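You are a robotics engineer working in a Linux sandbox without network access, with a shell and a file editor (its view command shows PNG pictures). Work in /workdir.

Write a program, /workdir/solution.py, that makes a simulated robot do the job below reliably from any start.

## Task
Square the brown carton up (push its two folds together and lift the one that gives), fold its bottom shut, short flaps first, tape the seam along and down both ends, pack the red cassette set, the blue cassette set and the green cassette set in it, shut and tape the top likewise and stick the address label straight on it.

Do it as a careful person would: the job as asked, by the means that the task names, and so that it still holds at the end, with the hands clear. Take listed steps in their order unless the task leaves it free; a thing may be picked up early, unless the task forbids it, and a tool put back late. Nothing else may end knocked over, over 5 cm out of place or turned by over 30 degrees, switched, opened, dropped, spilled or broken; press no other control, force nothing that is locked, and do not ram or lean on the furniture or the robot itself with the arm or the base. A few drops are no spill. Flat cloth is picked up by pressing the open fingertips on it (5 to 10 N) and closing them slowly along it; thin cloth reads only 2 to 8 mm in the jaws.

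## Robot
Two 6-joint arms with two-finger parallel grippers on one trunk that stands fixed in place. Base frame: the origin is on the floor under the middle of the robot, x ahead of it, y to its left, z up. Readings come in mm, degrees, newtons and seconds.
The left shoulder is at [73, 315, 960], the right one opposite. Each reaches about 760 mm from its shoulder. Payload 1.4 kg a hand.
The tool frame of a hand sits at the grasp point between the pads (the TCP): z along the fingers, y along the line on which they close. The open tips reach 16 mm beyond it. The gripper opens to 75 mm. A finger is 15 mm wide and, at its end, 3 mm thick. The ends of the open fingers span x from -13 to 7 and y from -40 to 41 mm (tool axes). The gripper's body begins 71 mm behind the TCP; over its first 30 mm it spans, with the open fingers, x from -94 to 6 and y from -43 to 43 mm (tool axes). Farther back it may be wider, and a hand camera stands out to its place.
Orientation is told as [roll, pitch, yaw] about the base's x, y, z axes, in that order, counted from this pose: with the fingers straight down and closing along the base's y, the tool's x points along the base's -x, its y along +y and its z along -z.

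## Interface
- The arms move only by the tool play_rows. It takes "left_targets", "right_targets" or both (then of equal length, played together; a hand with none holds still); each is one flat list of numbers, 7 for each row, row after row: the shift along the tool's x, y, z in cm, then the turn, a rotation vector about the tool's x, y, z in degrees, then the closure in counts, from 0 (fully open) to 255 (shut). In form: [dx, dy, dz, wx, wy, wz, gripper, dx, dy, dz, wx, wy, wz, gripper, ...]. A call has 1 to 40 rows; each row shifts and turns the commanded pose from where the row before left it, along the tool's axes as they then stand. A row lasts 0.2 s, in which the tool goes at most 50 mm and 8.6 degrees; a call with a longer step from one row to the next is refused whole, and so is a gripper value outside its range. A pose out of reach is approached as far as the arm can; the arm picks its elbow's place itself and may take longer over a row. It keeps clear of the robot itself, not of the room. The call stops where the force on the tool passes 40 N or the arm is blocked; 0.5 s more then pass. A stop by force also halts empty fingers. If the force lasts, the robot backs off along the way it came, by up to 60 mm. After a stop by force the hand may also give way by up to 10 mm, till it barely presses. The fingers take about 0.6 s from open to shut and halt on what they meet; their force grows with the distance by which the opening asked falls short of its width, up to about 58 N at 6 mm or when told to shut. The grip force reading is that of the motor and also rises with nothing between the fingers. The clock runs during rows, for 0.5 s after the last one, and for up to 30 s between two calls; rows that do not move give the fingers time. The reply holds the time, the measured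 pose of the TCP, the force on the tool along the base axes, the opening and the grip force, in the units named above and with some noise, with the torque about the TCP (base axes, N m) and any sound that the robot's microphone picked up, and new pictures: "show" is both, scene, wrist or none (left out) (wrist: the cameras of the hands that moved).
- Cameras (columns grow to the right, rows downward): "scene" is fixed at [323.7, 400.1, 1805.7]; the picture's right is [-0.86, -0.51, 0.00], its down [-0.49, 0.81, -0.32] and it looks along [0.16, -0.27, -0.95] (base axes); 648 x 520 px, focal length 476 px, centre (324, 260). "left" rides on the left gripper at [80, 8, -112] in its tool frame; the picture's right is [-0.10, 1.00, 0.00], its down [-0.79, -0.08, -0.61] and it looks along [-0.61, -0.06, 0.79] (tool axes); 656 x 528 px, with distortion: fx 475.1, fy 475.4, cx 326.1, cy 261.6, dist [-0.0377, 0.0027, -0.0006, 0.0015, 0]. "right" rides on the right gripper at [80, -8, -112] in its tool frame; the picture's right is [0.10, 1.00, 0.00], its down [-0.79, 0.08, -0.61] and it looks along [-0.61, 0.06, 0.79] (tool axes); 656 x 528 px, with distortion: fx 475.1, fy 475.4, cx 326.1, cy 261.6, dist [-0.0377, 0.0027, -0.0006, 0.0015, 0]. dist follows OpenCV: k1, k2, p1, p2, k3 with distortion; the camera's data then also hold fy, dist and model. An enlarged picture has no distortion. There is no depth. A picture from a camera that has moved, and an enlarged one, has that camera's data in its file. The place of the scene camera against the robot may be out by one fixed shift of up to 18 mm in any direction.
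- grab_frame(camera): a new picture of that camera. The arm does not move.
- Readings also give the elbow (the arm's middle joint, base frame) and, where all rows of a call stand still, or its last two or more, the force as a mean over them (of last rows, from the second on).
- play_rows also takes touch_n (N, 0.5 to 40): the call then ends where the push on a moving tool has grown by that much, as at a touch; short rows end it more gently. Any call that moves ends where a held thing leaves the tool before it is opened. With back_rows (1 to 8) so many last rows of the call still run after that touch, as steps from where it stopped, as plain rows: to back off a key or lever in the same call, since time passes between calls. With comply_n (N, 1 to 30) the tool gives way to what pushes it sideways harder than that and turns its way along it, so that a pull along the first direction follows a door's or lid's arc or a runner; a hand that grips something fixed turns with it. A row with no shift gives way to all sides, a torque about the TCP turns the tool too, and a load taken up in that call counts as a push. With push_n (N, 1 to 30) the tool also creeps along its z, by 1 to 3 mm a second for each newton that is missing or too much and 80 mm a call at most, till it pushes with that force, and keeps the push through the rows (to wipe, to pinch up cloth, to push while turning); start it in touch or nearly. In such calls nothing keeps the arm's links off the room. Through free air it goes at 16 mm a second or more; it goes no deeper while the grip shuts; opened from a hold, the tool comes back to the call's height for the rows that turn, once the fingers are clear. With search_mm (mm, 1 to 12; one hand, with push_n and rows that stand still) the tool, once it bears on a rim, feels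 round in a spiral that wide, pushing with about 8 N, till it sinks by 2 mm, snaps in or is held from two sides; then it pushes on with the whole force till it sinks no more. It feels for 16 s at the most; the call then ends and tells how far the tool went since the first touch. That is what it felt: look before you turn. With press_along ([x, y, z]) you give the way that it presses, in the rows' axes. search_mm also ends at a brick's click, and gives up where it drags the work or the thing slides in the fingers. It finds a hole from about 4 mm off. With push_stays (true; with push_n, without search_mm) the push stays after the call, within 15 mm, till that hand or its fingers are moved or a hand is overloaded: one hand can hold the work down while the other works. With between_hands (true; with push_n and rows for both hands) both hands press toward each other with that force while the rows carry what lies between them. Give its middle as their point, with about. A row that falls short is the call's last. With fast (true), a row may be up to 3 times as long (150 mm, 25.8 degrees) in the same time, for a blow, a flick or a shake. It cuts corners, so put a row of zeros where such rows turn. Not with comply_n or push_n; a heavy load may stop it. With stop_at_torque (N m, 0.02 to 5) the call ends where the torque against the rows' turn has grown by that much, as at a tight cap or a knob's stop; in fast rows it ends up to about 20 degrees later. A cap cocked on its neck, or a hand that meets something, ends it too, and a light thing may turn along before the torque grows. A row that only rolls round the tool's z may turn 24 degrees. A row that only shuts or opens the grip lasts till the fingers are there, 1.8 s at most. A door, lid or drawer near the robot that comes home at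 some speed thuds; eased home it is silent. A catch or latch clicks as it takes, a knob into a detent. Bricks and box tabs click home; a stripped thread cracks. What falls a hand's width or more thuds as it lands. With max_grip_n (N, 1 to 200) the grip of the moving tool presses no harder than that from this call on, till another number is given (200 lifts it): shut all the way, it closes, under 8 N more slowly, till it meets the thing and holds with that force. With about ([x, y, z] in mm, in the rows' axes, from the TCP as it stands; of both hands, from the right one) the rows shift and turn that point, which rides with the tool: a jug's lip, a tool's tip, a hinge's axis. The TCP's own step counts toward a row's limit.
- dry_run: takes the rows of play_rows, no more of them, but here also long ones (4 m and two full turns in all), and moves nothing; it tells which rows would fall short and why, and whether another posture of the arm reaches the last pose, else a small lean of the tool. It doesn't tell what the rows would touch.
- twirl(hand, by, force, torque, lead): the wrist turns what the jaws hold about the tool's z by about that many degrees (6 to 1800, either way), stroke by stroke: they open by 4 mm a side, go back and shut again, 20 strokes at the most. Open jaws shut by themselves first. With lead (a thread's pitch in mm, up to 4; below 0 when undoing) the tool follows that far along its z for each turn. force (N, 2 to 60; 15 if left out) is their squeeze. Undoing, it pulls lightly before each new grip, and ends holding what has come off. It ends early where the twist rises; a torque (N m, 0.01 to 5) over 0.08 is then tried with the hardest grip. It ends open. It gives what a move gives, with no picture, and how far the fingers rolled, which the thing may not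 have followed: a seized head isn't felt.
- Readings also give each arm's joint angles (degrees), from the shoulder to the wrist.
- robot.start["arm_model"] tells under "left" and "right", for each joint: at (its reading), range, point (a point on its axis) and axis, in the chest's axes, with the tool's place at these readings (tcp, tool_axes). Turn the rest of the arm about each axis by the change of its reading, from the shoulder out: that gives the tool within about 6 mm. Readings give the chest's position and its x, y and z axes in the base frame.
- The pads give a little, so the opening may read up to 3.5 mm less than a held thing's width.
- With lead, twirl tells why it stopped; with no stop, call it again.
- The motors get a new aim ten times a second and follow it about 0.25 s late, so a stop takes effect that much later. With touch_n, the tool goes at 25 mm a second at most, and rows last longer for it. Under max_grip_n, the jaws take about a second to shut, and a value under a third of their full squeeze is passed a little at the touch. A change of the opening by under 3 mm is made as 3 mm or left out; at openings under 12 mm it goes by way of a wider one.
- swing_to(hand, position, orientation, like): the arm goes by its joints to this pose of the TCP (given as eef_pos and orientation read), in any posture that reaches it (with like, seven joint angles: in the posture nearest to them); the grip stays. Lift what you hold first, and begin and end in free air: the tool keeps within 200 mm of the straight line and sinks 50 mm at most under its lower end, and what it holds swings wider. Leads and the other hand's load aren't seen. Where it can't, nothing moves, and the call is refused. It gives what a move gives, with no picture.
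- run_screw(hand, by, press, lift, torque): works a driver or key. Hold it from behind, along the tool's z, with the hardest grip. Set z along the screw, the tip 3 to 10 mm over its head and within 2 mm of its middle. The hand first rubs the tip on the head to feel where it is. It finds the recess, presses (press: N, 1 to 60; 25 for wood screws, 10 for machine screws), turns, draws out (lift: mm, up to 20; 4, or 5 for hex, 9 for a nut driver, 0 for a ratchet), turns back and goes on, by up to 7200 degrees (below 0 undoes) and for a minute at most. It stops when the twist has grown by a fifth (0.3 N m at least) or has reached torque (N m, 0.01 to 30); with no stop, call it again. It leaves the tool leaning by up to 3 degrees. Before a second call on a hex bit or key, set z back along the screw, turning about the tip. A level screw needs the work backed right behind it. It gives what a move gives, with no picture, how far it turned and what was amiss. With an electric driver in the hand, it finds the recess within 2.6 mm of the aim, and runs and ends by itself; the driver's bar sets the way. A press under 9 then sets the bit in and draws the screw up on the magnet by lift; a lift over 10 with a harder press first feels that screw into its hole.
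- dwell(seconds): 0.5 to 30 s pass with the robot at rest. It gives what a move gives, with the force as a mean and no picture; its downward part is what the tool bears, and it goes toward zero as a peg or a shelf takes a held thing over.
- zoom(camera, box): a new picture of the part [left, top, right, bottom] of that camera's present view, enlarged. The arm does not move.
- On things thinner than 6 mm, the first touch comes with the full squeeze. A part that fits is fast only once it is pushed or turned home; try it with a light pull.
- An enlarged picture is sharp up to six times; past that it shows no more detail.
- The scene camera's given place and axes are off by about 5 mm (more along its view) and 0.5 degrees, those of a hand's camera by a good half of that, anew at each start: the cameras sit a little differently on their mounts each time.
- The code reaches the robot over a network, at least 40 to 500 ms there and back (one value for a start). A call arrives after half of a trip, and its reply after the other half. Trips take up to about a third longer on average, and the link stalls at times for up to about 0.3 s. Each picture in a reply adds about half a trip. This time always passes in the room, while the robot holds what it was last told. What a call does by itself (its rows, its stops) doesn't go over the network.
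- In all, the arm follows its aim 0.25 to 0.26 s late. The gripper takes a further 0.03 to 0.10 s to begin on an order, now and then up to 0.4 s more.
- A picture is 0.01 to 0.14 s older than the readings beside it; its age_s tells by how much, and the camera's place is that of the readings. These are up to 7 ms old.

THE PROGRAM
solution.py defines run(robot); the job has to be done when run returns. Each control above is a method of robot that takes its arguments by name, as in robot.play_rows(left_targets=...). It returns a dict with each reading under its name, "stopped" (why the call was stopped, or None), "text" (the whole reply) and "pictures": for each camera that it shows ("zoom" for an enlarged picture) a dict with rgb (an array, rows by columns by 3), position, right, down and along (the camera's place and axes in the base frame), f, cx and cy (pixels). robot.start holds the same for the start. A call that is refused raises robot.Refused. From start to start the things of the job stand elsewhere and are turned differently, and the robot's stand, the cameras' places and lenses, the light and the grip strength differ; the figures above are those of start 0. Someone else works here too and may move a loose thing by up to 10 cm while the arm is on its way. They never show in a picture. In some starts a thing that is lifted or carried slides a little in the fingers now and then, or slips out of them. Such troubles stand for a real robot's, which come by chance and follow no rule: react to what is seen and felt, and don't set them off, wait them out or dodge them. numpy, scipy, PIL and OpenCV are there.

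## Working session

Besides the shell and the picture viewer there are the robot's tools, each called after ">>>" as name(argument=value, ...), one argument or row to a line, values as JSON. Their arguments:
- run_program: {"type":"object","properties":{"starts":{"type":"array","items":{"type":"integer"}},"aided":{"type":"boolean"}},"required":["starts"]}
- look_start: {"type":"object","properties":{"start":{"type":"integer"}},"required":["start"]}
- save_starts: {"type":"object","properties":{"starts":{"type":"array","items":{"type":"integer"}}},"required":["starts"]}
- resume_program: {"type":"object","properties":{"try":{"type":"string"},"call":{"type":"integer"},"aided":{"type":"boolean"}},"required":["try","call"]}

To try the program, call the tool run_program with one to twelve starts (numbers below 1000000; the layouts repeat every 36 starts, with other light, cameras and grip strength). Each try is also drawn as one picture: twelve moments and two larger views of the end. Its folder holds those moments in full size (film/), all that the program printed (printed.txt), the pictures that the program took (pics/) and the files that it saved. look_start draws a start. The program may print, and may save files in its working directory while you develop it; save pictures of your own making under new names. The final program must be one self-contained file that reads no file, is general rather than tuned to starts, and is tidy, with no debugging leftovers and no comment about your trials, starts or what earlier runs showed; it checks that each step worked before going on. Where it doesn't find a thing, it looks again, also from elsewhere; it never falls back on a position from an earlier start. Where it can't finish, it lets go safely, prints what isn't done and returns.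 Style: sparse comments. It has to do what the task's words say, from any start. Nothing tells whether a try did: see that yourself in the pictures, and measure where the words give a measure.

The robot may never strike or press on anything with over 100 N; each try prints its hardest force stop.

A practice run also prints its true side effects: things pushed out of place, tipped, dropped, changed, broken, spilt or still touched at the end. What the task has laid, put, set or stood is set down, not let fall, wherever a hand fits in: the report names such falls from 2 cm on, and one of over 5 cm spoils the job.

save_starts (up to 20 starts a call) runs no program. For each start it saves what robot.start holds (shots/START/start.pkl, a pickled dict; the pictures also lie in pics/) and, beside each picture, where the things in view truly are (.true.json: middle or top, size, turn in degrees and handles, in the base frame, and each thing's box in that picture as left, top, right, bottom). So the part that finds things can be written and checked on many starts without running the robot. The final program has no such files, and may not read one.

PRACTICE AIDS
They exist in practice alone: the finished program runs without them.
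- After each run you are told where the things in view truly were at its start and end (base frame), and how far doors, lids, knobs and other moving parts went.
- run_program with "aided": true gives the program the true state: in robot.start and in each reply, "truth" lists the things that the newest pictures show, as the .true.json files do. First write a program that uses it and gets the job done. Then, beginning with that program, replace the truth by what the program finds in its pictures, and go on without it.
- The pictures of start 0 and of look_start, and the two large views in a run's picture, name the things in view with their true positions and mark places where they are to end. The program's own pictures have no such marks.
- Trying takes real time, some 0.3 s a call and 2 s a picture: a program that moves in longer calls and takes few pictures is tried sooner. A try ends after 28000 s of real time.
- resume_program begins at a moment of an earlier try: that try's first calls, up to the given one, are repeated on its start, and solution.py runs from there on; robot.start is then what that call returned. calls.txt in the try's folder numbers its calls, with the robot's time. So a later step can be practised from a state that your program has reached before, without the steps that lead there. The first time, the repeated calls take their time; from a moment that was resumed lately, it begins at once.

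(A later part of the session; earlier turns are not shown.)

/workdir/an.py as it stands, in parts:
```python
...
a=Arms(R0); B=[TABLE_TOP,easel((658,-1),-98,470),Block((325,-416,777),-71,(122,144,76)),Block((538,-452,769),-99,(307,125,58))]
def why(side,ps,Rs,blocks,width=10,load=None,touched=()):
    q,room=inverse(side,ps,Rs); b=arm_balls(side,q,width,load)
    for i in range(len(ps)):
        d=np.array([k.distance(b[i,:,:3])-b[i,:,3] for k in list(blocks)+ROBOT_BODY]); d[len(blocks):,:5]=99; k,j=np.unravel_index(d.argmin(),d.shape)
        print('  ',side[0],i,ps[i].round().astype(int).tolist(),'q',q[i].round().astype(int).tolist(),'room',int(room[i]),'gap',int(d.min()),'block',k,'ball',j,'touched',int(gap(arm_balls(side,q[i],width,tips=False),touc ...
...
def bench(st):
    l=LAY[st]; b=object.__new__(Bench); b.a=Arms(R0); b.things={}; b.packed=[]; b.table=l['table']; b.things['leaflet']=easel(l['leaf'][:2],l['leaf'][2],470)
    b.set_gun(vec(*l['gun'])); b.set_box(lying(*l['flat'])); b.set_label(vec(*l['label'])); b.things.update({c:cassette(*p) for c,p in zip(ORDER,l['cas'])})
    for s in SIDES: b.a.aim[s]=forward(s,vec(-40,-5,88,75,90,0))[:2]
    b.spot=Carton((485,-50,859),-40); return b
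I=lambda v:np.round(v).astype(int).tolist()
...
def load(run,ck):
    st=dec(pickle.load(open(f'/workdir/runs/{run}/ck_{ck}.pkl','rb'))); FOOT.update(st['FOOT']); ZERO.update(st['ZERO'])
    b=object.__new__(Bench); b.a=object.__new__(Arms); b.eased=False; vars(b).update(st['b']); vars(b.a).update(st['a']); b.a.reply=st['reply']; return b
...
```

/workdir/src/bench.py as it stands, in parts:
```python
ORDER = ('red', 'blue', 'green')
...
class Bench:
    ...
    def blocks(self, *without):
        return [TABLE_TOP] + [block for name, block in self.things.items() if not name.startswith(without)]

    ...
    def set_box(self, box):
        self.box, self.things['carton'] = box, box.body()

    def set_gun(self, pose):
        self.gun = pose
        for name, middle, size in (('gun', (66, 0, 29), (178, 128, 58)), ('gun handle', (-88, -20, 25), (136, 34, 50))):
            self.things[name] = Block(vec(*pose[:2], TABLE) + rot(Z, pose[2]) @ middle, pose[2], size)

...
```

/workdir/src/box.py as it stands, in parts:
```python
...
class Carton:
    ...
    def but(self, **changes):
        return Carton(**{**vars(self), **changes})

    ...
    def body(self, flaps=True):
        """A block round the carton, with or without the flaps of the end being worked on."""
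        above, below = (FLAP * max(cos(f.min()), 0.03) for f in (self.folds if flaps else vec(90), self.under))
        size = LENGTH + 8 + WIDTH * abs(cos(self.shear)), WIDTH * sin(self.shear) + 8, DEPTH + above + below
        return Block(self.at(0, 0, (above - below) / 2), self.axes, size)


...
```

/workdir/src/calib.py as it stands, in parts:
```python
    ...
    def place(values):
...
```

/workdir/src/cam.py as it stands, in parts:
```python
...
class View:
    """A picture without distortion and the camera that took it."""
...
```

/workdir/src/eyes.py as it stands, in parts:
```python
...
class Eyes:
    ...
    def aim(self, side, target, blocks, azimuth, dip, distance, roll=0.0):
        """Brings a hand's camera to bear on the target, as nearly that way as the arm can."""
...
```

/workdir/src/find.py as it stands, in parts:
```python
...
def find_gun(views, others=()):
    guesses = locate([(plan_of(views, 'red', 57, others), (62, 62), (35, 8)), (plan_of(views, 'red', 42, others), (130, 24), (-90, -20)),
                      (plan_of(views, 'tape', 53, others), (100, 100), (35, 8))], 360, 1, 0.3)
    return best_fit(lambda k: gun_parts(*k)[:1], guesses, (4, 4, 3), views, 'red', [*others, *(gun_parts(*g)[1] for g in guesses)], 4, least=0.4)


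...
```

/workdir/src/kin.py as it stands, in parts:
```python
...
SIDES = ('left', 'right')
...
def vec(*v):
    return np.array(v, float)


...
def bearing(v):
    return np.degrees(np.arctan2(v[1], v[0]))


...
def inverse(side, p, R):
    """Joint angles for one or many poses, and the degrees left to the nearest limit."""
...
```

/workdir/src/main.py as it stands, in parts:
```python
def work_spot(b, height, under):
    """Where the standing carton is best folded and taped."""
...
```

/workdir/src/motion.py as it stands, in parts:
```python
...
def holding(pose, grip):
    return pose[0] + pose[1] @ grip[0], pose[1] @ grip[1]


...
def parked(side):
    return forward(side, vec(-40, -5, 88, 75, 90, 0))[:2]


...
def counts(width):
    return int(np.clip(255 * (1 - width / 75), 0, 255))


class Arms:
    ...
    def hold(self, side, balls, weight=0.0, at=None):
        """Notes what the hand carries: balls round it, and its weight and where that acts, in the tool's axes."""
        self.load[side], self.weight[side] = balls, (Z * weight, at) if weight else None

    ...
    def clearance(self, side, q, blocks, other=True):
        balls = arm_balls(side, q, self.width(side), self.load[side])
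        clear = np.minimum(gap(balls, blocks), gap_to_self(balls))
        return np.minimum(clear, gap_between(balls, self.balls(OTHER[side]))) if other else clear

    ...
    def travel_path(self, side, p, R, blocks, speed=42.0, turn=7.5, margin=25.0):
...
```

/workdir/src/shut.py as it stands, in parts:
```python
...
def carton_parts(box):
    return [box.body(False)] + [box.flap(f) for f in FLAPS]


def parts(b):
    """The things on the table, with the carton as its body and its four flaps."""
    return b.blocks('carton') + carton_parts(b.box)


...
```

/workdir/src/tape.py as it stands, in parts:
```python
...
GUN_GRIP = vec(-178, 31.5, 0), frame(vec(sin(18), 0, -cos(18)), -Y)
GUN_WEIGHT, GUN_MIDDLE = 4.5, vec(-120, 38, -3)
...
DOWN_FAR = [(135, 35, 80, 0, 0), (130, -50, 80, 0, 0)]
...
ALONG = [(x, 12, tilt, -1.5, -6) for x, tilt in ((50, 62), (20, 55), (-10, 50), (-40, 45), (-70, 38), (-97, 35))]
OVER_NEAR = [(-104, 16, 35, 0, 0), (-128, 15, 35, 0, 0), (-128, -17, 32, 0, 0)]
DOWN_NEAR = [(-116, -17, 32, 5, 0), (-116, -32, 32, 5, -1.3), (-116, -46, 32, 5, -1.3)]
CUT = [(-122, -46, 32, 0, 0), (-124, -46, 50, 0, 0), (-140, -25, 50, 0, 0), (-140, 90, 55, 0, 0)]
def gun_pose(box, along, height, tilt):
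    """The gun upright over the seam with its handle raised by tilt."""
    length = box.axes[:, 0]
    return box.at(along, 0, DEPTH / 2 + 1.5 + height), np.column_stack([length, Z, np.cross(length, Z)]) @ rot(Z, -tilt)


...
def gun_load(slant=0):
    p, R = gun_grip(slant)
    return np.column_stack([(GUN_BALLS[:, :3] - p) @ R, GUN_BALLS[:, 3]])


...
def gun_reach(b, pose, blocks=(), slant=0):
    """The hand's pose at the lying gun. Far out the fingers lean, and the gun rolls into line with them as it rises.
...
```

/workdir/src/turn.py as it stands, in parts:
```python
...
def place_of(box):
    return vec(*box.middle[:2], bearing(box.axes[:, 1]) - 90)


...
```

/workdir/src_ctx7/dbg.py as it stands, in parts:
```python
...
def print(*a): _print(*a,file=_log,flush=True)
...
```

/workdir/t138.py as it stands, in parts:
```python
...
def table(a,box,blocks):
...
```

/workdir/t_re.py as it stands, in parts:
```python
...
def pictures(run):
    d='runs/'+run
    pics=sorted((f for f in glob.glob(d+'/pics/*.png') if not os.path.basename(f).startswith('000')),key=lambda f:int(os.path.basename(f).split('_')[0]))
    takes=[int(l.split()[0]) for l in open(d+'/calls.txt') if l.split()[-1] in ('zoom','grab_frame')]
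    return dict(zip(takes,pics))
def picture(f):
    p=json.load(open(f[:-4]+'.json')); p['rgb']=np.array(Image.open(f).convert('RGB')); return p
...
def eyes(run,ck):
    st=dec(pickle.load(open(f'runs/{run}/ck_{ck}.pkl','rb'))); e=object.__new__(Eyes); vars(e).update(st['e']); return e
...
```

View /tmp/m.png

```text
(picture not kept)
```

```bash
cd /workdir; grep -E "^(gun|tidy)|gun reach" runs/093_start145/log.txt | head; cat > t_g.py <<'E'
from t_re import *
b=load('093_start145',6); print('gun',b.gun,b.gun_home,b.things['leaflet'].middle,b.things['leaflet'].size)
P=pictures('099_start181')
for c in (340,404,649,663):
    v=View(picture(P[c]),'scene'); v.mount=v.p,v.R; v.arms={}
    e=eyes('093_start145',6); e.error={k:np.zeros_like(x) for k,x in e.error.items()} if isinstance(e.error,dict) else e.error
    try:
        e.place(v)
    except Exception as x: print(repr(x))
    g=find_gun([v]); print(c,g)
    if g is not None:
        for slant in (0,20,40,-20): print('   slant',slant,[round(float(x),1) for x in gun_reach(b,g,carton_parts(b.box),slant)[2:]])
E
timeout 300 python3 t_g.py 2>&1 | tail -30
```

```text
gun [ 665.7 -600.8  -98.5] [ 673.4 -603.1  -96.6]
gun reach 20.1 -0.7
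gun lifted 21.8
gun [ 653.1 -594.6  -98.5] [ 657.  -595.   -97.6]
gun reach 17.8 0.5
gun lifted 21.8
gun [ 653.1 -594.6  -98.5] [ 660.7 -594.7  -97.6]
gun reach 17.8 0.5
gun lifted 21.8
gun [ 665.7 -600.8  -98.5] [ 665.7 -600.8  -98.5] [ 900.8 -275.2  831.2] [470. 125. 325.]
340 None
404 None
649 None
663 None
```

```bash
cd /workdir; cat > t_g.py <<'E'
from t_re import *
import cv2
b=load('093_start145',6)
P=pictures('099_start181')
def red(f,z=769):
    p=picture(f); rgb=p['rgb'].astype(float); m=(rgb[...,0]>1.7*rgb[...,1])&(rgb[...,0]>1.7*rgb[...,2])&(rgb[...,1]<1.25*rgb[...,2])&(rgb[...,0]>90)
    n,l,s,c=cv2.connectedComponentsWithStats(m.astype(np.uint8))
    for i in range(1,n):
        if s[i,4]>300:
            yy,xx=np.nonzero(l==i); d=np.outer((xx-p['cx'])/p['f'],p['right'])+np.outer((yy-p['cy'])/p['f'],p['down'])+p['along']
            w=p['position']+d*((z+16-p['position'][2])/d[:,2])[:,None]; u=np.linalg.svd(w[:,:2]-w[:,:2].mean(0),full_matrices=False)[2][0]; t=w[:,:2]@u
            print('  ',I(w.mean(0)),round(bearing(u)),round(np.ptp(t)))
for c in (340,404,649,663): print(c,P[c]); red(P[c])
E
timeout 300 python3 t_g.py 2>&1 | tail -30; grep -n "def glance" -A28 src/carry.py; grep -n "def easel" -A8 src/*.py
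```

```text
340 runs/099_start181/pics/383_zoom.png
   [654, -456, 785] -21 31
   [665, -644, 785] -102 72
404 runs/099_start181/pics/450_zoom.png
   [720, -501, 785] -116 130
649 runs/099_start181/pics/705_zoom.png
   [720, -501, 785] -116 129
663 runs/099_start181/pics/719_zoom.png
   [720, -501, 785] -116 129
64:def glance(b):
65-    """Notes where the cassette sets, the gun and the feeder are if the fixed camera shows them elsewhere."""
66-    views = [b.e.scene(vec(470, y, TABLE), 600) for y in (300, -300)]
67-    for colour in (c for c in ORDER if c in b.things):
68-        now = cassette_again(b, colour, views, 0.68)
69-        if now is not None and norm(now.middle - b.things[colour].middle) > 15:
70-            note('glance', colour, b.things[colour].middle, now.middle)
71-            b.things[colour] = now
72-            if now.axes[2, 2] < 0.5:
73-                seek_cassette(b, colour)
74-    for again, old, keep in ((gun_again, b.gun, b.set_gun), (label_again, b.label, b.set_label)):
75-        pose = again(b, views)
76-        if pose is not None and 15 < norm(pose[:2] - old[:2]) < 130:
77-            note('glance', old, pose)
78-            keep(pose)
79-
80-
81-def hold_cassette(a, grip):
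82-    centres = (np.array(list(itertools.product((-42, 0, 42), (0,), (-20, 20)))) - grip[0]) @ grip[1]
83-    a.hold('left', np.column_stack([centres, np.full(6, 23)]), 1.7, -grip[0] @ grip[1])
84-
85-
86-def lose_cassette(b, colour, grip):
87-    """Finds a set that has slipped out of the fingers, and whatever it may have struck."""
88-    a = b.a
89-    b.things[colour] = cassette(*a.point('left')[:2], bearing(a.pose('left')[1] @ grip[1][0]))
90-    a.hold('left', None)
91-    a.grip('left', 47)
92-    a.shift('left', Z * np.clip(TABLE + 160 - a.point('left')[2], 0, 100), speed=20)
src/space.py:99:def easel(foot, yaw, width=425.0):
src/space.py-100-    """The leaning leaflet and its stand; foot is the middle of its lower edge, which runs along yaw."""
src/space.py-101-    back = np.cross(heading(yaw), Z)
src/space.py-102-    back *= np.sign(back[0])
src/space.py-103-    axes = frame(Z * cos(30) + back * sin(30), back)
src/space.py-104-    return Block(vec(*foot[:2], TABLE) + axes @ vec(0, 60, 140), axes, (width, 125, 325))
```

```bash
cd /workdir; cat > t_g.py <<'E'
from an import *
b=load('093_start145',6)
g=vec(699,-590,-116)
print(b.things['leaflet'].middle,b.things['leaflet'].axes.round(2))
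for slant in (0,20,40,-20,-40):
    p,R,rise,score=gun_reach(b,g,carton_parts(b.box),slant); print('slant',slant,round(rise,1),round(score,1))
    why('right',np.array([p,p+Z*45,p+Z*75]),np.array([R]*3),b.blocks('gun','carton',*ORDER),52)
print(list(b.things))
# 186 route
b=load('093_start151',6) if 0 else b
E
timeout 300 python3 t_g.py 2>&1 | tail -30; cat src/space.py | sed -n 40,98p; grep -l "tape" runs/09[35]*/log.txt | head -0; for r in runs/095_start150 runs/084_start*; do ls -d $r 2>/dev/null; done | tr '\n' ' '
```

```text
[ 900.8 -275.2  831.2] [[ 0.   0.9  0.5]
 [-1.   0.   0. ]
 [-0.  -0.5  0.9]]
slant 0 26.4 -18.2
   r 0 [697, -548, 773] q [-11, 94, 14, 33, 118, -78] room -12 gap 3 block 0 ball 34 touched 1000
   r 1 [697, -548, 818] q [-11, 89, 14, 38, 118, -78] room -11 gap 46 block 0 ball 34 touched 1000
   r 2 [697, -548, 848] q [-11, 86, 14, 41, 118, -78] room -12 gap 75 block 0 ball 34 touched 1000
slant 20 26.4 -4.2
   r 0 [697, -548, 773] q [-16, 83, 34, 20, 95, -83] room 3 gap 1 block 0 ball 34 touched 1000
   r 1 [697, -548, 818] q [-16, 78, 33, 26, 95, -83] room 3 gap 46 block 0 ball 34 touched 1000
   r 2 [697, -548, 848] q [-16, 77, 30, 31, 95, -83] room 2 gap 76 block 0 ball 34 touched 1000
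slant 40 26.4 -3.9
   r 0 [697, -548, 773] q [-22, 78, 44, 14, 71, -87] room 8 gap 2 block 0 ball 34 touched 1000
   r 1 [697, -548, 818] q [-22, 73, 44, 19, 71, -87] room 8 gap 47 block 0 ball 34 touched 1000
   r 2 [697, -548, 848] q [-22, 70, 41, 24, 71, -87] room 7 gap 77 block 0 ball 34 touched 1000
slant -20 26.4 -42.9
   r 0 [697, -548, 773] q [-8, 96, 14, 40, 139, -71] room -37 gap 2 block 0 ball 43 touched 1000
   r 1 [697, -548, 818] q [-8, 91, 14, 45, 139, -71] room -36 gap 41 block 0 ball 43 touched 1000
   r 2 [697, -548, 848] q [-8, 89, 14, 48, 139, -71] room -36 gap 67 block 0 ball 43 touched 1000
slant -40 26.4 -77.9
   r 0 [697, -548, 773] q [-7, 98, 14, 58, 157, -53] room -72 gap -11 block 0 ball 43 touched 1000
   r 1 [697, -548, 818] q [-7, 94, 14, 62, 157, -53] room -70 gap 7 block 2 ball 34 touched 1000
   r 2 [697, -548, 848] q [-7, 91, 14, 65, 157, -53] room -69 gap 12 block 2 ball 34 touched 1000
['leaflet', 'gun', 'gun handle', 'carton', 'feeder', 'red', 'blue', 'green']

def arm_solids(side, q, width, load=None):
    """Groups of balls whose hulls cover the arm, for what it hides from a camera."""
    p, R, links = forward(side, q)
    finger = FINGER_HULL + vec(0, width / 2, 0, 0)
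    hand = [HAND_BALLS[:13], HAND_BALLS[13:16], HAND_BALLS[16:], finger, finger * vec(1, -1, 1, 1)] + ([] if load is None else [load])
    return [place_balls(b, *link) for b, link in zip(LINK_BALLS, links)] + [place_balls(b, p, R) for b in hand]


def upright(block):
    """The same block, told by its longer and its shorter level side and its height."""
    up = np.argmax(np.abs(block.axes[2]))
    order = sorted({0, 1, 2} - {up}, key=lambda axis: -block.size[axis]) + [up]
    return Block(block.middle, block.axes[:, order], block.size[order])


def outline(block, spacing=20.0):
    """Points round a block at its middle height, as balls without size."""
    block = upright(block)
    corners = block.size[:2] / 2 * np.array([(1, 1), (-1, 1), (-1, -1), (1, -1), (1, 1)])
    rim = np.concatenate([np.linspace(p, q, int(norm(q - p) / spacing) + 1, False) for p, q in zip(corners, corners[1:])])
    return np.pad(block.middle + rim @ block.axes[:, :2].T, ((0, 0), (0, 1)))


def gap(balls, blocks):
    """The least distance between the balls and the blocks."""
    least = np.full(balls.shape[:-2], 1e3)
    for block in blocks:
        least = np.minimum(least, (block.distance(balls[..., :3]) - balls[..., 3]).min(-1))
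    return least


def gap_between(a, b):
    """The least distance between two arms; the robot wants more room round the links than round the hands."""
    ra, rb = (c[..., 3] + 9 * (np.arange(c.shape[-2]) < 13) for c in (a, b))
    return (norm(a[..., :, None, :3] - b[..., None, :, :3]) - ra[..., :, None] - rb[..., None, :]).min((-1, -2))


TABLE_TOP = Block((600, 0, TABLE - 50), 0, (1200, 2400, 100))
ROBOT_BODY = [Block((0, 0, 870), 0, (330, 900, 50)), Block((0, 0, 1200), 0, (70, 70, 700)),
              Block((0, 0, 1620), 0, (260, 420, 220))]


def gap_to_self(balls):
    """The least distance of an arm from the trunk, and of its hand from its own upper arm."""
    upper, end = balls[..., :4, None, :], balls[..., None, 13:, :]
    folded = (norm(upper[..., :3] - end[..., :3]) - upper[..., 3] - end[..., 3]).min((-1, -2))
    return np.minimum(gap(balls[..., 5:, :], ROBOT_BODY), folded - 5)


def hand(azimuth, tilt, roll=0.0):
    """Tool axes: fingers lean from straight down toward azimuth, then the hand rolls about them."""
    return rot(Z, azimuth) @ rot(Y, -np.asarray(tilt, float)) @ DOWN @ rot(Z, roll)


def hands(azimuths, tilts, rolls):
    return hand(*np.array(list(itertools.product(azimuths, tilts, rolls)), float).T)


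runs/084_start120 runs/084_start121 runs/084_start122 runs/084_start123 runs/084_start124 runs/084_start125 runs/084_start126 runs/084_start127 runs/084_start128 runs/084_start129 runs/084_start130 runs/084_start131 
```

```bash
cd /workdir; cat > t_g.py <<'E'
from an import *
def com(p,R): return p+R@((GUN_MIDDLE-GUN_GRIP[0])@GUN_GRIP[1])
import sys
for st in (6,1,8,2,0,12,20,30):
  b=bench(st); a=b.a; b.gun_home=b.gun
  for c in ORDER: del b.things[c]
  b.things['carton']=b.box.body()
  for h,under in ((119,0),(50,90)):
    box=work_spot(b,h,under).but(folds=(90,)*4); b.set_box(box)
    a.hold('right',gun_load(),4.5,np.zeros(3))
    ways=[I(com(*holding(gun_pose(box,*k[:3]),GUN_GRIP))[:1]-b.table[0])[0] for k in ALONG[-2:]+OVER_NEAR+DOWN_NEAR[-1:]+CUT]
    a.aim['right']=holding(gun_pose(box,*CUT[-1][:3]),GUN_GRIP)
    p,R,*_=gun_reach(b,b.gun,carton_parts(box))
    path=a.travel_path('right',p+Z*60,R,parts(b))
    print(st,h,I(place_of(box)),'edge',I(b.table[0]),'tape',ways,'back',[I(com(*k)[0]-b.table[0]) for k in path])
    a.aim['right']=(p+Z*70,R); path=a.travel_path('right',*holding(gun_pose(box,*DOWN_FAR[0][:3]),GUN_GRIP),parts(b)); print('      out',[I(com(*k)[0]-b.table[0]) for k in path])
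    a.hold('right',None); a.aim['right']=parked('right')
E
timeout 250 python3 t_g.py 2>&1 | grep -v "^spot" | tail -40
```

```text
Traceback (most recent call last):
  File "/workdir/t_g.py", line 14, in <module>
    path=a.travel_path('right',p+Z*60,R,parts(b))
  File "/workdir/solution.py", line 1018, in travel_path
    raise NoWay(f'the {side} arm cannot get to its place')
an.NoWay: the right arm cannot get to its place
```

```bash
cd /workdir; sed -i "s/    p,R,\*_=gun_reach(b,b.gun,carton_parts(box))/    p,R,*_=gun_reach(b,b.gun,carton_parts(box)); gs={k:b.things.pop(k) for k in ('gun','gun handle')}/; s/    a.hold('right',None); a.aim/    b.things.update(gs); a.hold('right',None); a.aim/" t_g.py; timeout 250 python3 t_g.py 2>&1 | grep -v "^spot" | tail -40
```

```text
6 119 [470, 30, -25] edge 288 tape [56, 27, 20, -2, -6, 5, -1, 28, 13, 23] back [23, 58, 91, 123, 152, 179, 202, 223, 241, 255, 266, 272, 275, 288, 306, 321, 334, 344, 351, 356, 358, 358, 354, 349, 340, 329, 320, 316]
      out [316, 320, 326, 331, 337, 342, 347, 350, 353, 353, 350, 344, 335, 326, 321]
6 50 [500, 30, -40] edge 288 tape [106, 82, 76, 58, 54, 63, 58, 83, 70, 78] back [78, 112, 144, 174, 201, 226, 248, 267, 283, 297, 307, 314, 317, 317, 317, 317, 316]
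      out [316, 320, 324, 329, 334, 339, 344, 348, 351, 351, 350, 345, 336, 332, 332, 331]
1 119 [485, -50, -40] edge 332 tape [46, 22, 16, -2, -6, 3, -2, 23, 10, 18] back [18, 56, 92, 127, 159, 189, 218, 243, 267, 288, 306, 322, 335, 346, 354, 359, 362, 361, 359, 353, 345, 334, 325, 321]
      out [321, 333, 344, 353, 360, 363, 364, 362, 356, 346, 333, 316, 295, 278, 271]
1 50 [485, -50, -40] edge 332 tape [46, 22, 16, -2, -6, 3, -2, 23, 10, 18] back [18, 57, 95, 130, 163, 194, 223, 249, 272, 293, 311, 327, 339, 349, 355, 359, 360, 358, 353, 345, 334, 325, 321]
      out [321, 332, 342, 350, 357, 361, 362, 360, 354, 345, 332, 315, 295, 278, 271]
8 119 [470, 30, -25] edge 238 tape [106, 77, 70, 48, 44, 55, 49, 78, 63, 73] back [73, 107, 140, 171, 200, 226, 249, 269, 286, 299, 308, 314, 316, 332, 345, 355, 362, 366, 367, 365, 361, 354, 345, 334, 322, 315, 315, 314]
      out [314, 316, 316, 320, 325, 331, 337, 343, 349, 353, 356, 356, 354, 347, 336, 355, 367, 371]
8 50 [470, 10, -40] edge 238 tape [126, 102, 96, 78, 74, 83, 78, 103, 90, 98] back [98, 130, 161, 190, 216, 240, 261, 279, 293, 305, 313, 318, 319, 317, 316, 315, 314]
      out [314, 319, 325, 331, 338, 345, 352, 357, 362, 365, 365, 362, 356, 352, 352, 351]
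2 119 [485, 10, -30] edge 192 tape [172, 144, 138, 117, 112, 123, 118, 145, 131, 140] back [140, 172, 203, 231, 256, 279, 298, 314, 327, 336, 341, 343, 340, 353, 368, 380, 389, 395, 397, 397, 394, 387, 378, 366, 352, 336, 319, 305, 299]
      out [299, 301, 301, 306, 313, 320, 329, 338, 348, 358, 368, 376, 383, 387, 387, 384, 407, 420, 425]
2 50 [485, 10, -40] edge 192 tape [186, 162, 156, 138, 134, 143, 138, 163, 150, 158] back [158, 185, 211, 234, 255, 274, 289, 302, 311, 317, 319, 318, 313, 305, 301, 300, 299]
      out [299, 304, 310, 316, 323, 331, 339, 347, 354, 361, 366, 369, 369, 364, 364, 383, 399, 407, 411]
0 119 [485, -30, -40] edge 328 tape [51, 27, 21, 3, -1, 8, 3, 28, 15, 23] back [23, 58, 91, 122, 150, 175, 199, 221, 241, 259, 275, 288, 299, 307, 313, 316, 316, 316, 316, 315]
      out [315, 317, 318, 320, 321, 323, 323, 323, 321, 318, 312, 304, 292, 281, 276]
0 50 [485, -50, -40] edge 328 tape [51, 27, 21, 3, -1, 8, 3, 28, 15, 23] back [23, 58, 92, 126, 158, 188, 215, 239, 260, 278, 292, 303, 311, 315, 316, 316, 315]
      out [315, 316, 317, 318, 319, 320, 320, 320, 319, 316, 310, 302, 291, 281, 276]
12 119 [485, -50, -40] edge 228 tape [151, 127, 121, 103, 99, 108, 103, 128, 115, 123] back [123, 155, 183, 209, 230, 248, 263, 278, 290, 299, 306, 310, 310, 307, 301, 292, 286, 286, 285]
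      out [285, 292, 301, 310, 320, 330, 340, 351, 361, 369, 377, 382, 384, 382, 378, 376]
12 50 [485, -50, -40] edge 228 tape [151, 127, 121, 103, 99, 108, 103, 128, 115, 123] back [123, 151, 177, 201, 223, 244, 262, 277, 289, 298, 304, 307, 305, 300, 291, 286, 286, 285]
      out [285, 292, 301, 310, 320, 331, 341, 352, 362, 371, 378, 382, 383, 380, 377, 377, 376]
20 119 [485, -10, -35] edge 332 tape [39, 12, 6, -13, -17, -8, -13, 13, 0, 9] back [9, 43, 76, 106, 133, 158, 180, 198, 214, 225, 233, 237, 237, 252, 268, 282, 292, 301, 306, 309, 309, 306, 300, 291, 280, 270, 266]
      out [266, 271, 277, 283, 289, 295, 301, 305, 308, 309, 306, 300, 290, 279, 281, 280, 278]
20 50 [485, -30, -40] edge 332 tape [46, 22, 16, -2, -6, 3, -2, 23, 10, 18] back [18, 49, 79, 108, 136, 162, 185, 205, 222, 235, 245, 251, 253, 250, 260, 265, 266]
      out [266, 269, 273, 277, 281, 286, 290, 294, 296, 296, 294, 288, 278, 272, 272, 271]
30 119 [485, -30, -40] edge 180 tape [199, 174, 169, 150, 146, 156, 151, 175, 163, 171] back [171, 202, 231, 257, 281, 302, 320, 334, 345, 352, 355, 355, 350, 358, 372, 384, 392, 397, 399, 398, 393, 386, 375, 361, 346, 328, 308, 294, 287]
      out [287, 288, 289, 294, 300, 308, 317, 326, 336, 346, 356, 364, 371, 375, 375, 371, 399, 416, 423]
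30 50 [485, -30, -40] edge 180 tape [199, 174, 169, 150, 146, 156, 151, 175, 163, 171] back [171, 197, 222, 245, 265, 282, 296, 307, 314, 317, 317, 313, 305, 294, 288, 288, 287]
      out [287, 300, 314, 329, 344, 360, 375, 390, 403, 414, 423, 429, 430, 428, 426, 435, 438, 434, 427, 423]
```

```bash
cd /workdir; cat > t_g.py <<'E'
from an import *
b=load('093_start145',6); a=b.a
for s in SIDES: a.aim[s]=parked(s)
a.closure['right']=counts(52)
rows=[]
for x,y,yaw in itertools.product((640,670,690,710),(-640,-590,-450),(-125,-110,-95,-80,-65)):
    g=vec(x,y,yaw); b.set_gun(g); out=[]
    for slant in (0,15,30,45):
        p,R,rise,score=gun_reach(b,g,carton_parts(b.box),slant); q,room=inverse('right',p+Z*75,R); cl=a.clearance('right',q,parts(b))
        out.append(f'{score:6.1f}{"*" if room<0 else " "}{"c" if cl<-3 else " "}{rise:3.0f}')
    print(x,y,yaw,'|'.join(out))
E
timeout 250 python3 t_g.py 2>&1 | tail -62; grep -B3 -A3 "TROUBLE" runs/098_start173/log.txt | cut -c1-220 | head -30
```

```text
640 -640 -125   -9.0*  26|  -3.2   24|  -2.3   22|  -1.8   22
640 -640 -110   -1.7   22|  -1.2   20|  -2.1   20|  -2.0   22
640 -640 -95    0.5   18|  -0.0   18|  -4.2*  20| -10.4*  24
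640 -640 -80   -7.4*   8| -10.9*  26| -19.6*  18| -34.7*  24
640 -640 -65  -20.3*  26| -27.1*   5| -38.0*c 15| -57.3*c 22
640 -590 -125   -4.4   26|  -2.2   22|  -1.2   20|   0.5   18
640 -590 -110   -0.7   20|  -0.0   18|  -0.1   18|  -0.7   20
640 -590 -95    1.7   15|   1.2   15|  -0.1   18|  -4.9*  22
640 -590 -80   -2.8*   8|  -6.7*  10| -14.2*  15| -26.6*  20
640 -590 -65  -16.3*  26| -21.5*   3| -30.5*  10| -46.2*c 18
640 -450 -125   -4.3   26|  -1.2   20|   1.2   15|   3.7   10
640 -450 -110    0.0   18|   1.2   15|   2.4   13|   3.0   13
640 -450 -95    3.0   13|   3.8   10|   2.4   13|   3.0   13
640 -450 -80    7.0    5|   5.2    8|   1.9   10|  -6.9*  13
640 -450 -65   -3.8*   0|  -6.4*   0| -13.6*   5| -24.9*  10
670 -640 -125  -23.6*  26|  -9.1*  26|  -4.1   26|  -2.8   24
670 -640 -110   -3.7   26|  -3.2   24|  -3.2   24|  -3.7   26
670 -640 -95   -1.1   20|  -2.2   22|  -3.2   24| -14.1*  26
670 -640 -80   -4.1   26|  -9.5*  26| -18.5*  26| -36.6*  26
670 -640 -65  -18.9*  26| -27.9*  26| -39.4*  20| -63.7*c 26
670 -590 -125  -19.2*  26|  -4.1   26|  -3.2   24|  -1.8   22
670 -590 -110   -2.8   24|  -2.2   22|  -2.3   22|  -1.8   22
670 -590 -95   -0.1   18|  -1.2   20|  -2.3   22|  -3.7   26
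670 -590 -80   -1.7   22|  -5.4   26| -13.6*  26| -26.4*  24
670 -590 -65  -15.1*  26| -22.3*   8| -32.9*  18| -51.1*  24
670 -450 -125  -19.1*  26|  -3.2   24|  -1.2   20|   1.7   15
670 -450 -110   -2.4   22|  -1.2   20|  -0.1   18|   1.7   15
670 -450 -95    1.3   15|   1.2   15|   1.2   15|   0.5   18
670 -450 -80    4.4   10|   2.5   13|   1.2   15|  -7.5*  18
670 -450 -65   -3.6*   0|  -7.9*   5| -15.3*  10| -27.4*  15
690 -640 -125  -33.3*  26| -18.6*  26|  -9.0*  26|  -5.2   26
690 -640 -110  -10.3*  26|  -4.1   26|  -4.1   26|  -9.0*  26
690 -640 -95   -2.8   24|  -3.2   24|  -5.2   26| -21.8*  26
690 -640 -80   -3.7   26|  -8.6*  26| -17.3*  26| -43.7*  26
690 -640 -65  -18.0*  26| -26.7*  26| -39.8*  26| -70.7*  26
690 -590 -125  -29.1*  26| -12.3*  26|  -4.1   26|  -2.8   24
690 -590 -110   -4.6   26|  -3.2   24|  -3.2   24|  -2.8   24
690 -590 -95   -1.7   22|  -2.2   22|  -3.2   24|  -6.9*  26
690 -590 -80   -1.5   20|  -4.7   26| -12.5*  26| -27.0*  26
690 -590 -65  -14.3*  26| -22.2*  26| -32.7*  20| -53.5*  26
690 -450 -125  -29.0*  26|  -6.3*  26|  -2.3   22|   0.4   18
690 -450 -110   -3.7   26|  -2.2   22|  -1.2   20|   0.5   18
690 -450 -95   -0.7   20|  -0.0   18|  -0.1   18|  -0.7   20
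690 -450 -80    3.0   13|   1.2   15|  -0.1   18|  -7.7*  22
690 -450 -65   -3.7   26|  -8.8*  26| -16.6*  15| -29.6*  20
710 -640 -125  -43.1*  26| -28.1*  26| -18.2*  26| -14.0*  26
710 -640 -110  -19.9*  26| -13.0*  26| -12.0*  26| -17.4*  26
710 -640 -95   -3.7   26|  -5.0   26| -13.7*  26| -29.6*  26
710 -640 -80   -3.6   24|  -7.7*  26| -24.4*  26| -51.0*  26
710 -640 -65  -17.2*  26| -25.5*  26| -43.9*  26| -77.9*  26
710 -590 -125  -39.0*  26| -22.0*  26| -10.0*  26|  -3.7   26
710 -590 -110  -14.4*  26|  -5.3   26|  -4.1   26|  -5.1   26
710 -590 -95   -2.8   24|  -3.2   24|  -4.1   26| -15.2*  26
710 -590 -80   -0.9   20|  -4.1   26| -11.5*  26| -34.8*  26
710 -590 -65  -13.6*  26| -21.2*  26| -32.9*  24| -61.0*  26
710 -450 -125  -39.0*  26| -16.2*  26|  -3.8   24|  -1.8   22
710 -450 -110  -10.7*  26|  -3.2   24|  -2.3   22|  -1.0   20
710 -450 -95   -1.7   22|  -1.2   20|  -1.2   20|  -1.8   22
710 -450 -80    0.5   18|  -0.0   18|  -1.3   20|  -7.0*  26
710 -450 -65   -3.6   24|  -8.3*  26| -16.7*  18| -29.9*  22
   call 795 heard: snap
  lift 0.1 (82.5 80.2)
  seen [ 441.2 -108.   790. ] -58.8 91.6 [90. 90. 90. 90.] | W 88.1 Bb:90 Lb:90 Bt:90 Ft:90 Lt:90 Rt:90 ([ 441. -107.  790.]) ((-59.0 90))
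TROUBLE Trouble('the seam does not get taped') tape
  lift -1.0 (88.0 87.1 81.2 79.2 68.5)
  seen [ 441.7 -108.   790. ] -58.8 91.5 [92.4 91.9 85.6 85.9] | W 88.1 Bb:90 Lb:90 Bt:90 Ft:90 Lt:90 Rt:90 ([ 441. -107.  790.]) ((-59.0 90))
gun [ 536.1 -401.1  -62.1] [ 534.9 -396.7  -61.3]
--
gun [ 536.1 -401.1  -62.1] [ 542.3 -395.2  -62.9]
gun reach 0.0 2.7
gun [ 542.3 -395.2  -62.9] [ 559.3 -401.3  -59.4]
TROUBLE NoWay('the right arm cannot get to its place') tape take_gun reach travel travel_path
  lift -0.3 (85.3 75.9 78.8 73.9 60.9)
  seen [ 441.4 -108.5  790. ] -58.7 91.5 [92.3 90.9 89.4 84.3] | W 88.2 Bb:90 Lb:90 Bt:90 Ft:90 Lt:90 Rt:90 ([ 441.5 -107.5  790. ]) ((-59.0 90))
TROUBLE NoWay('the right arm cannot get to its place') tape take_gun reach travel travel_path
GAVE UP the right arm cannot get to its place
```

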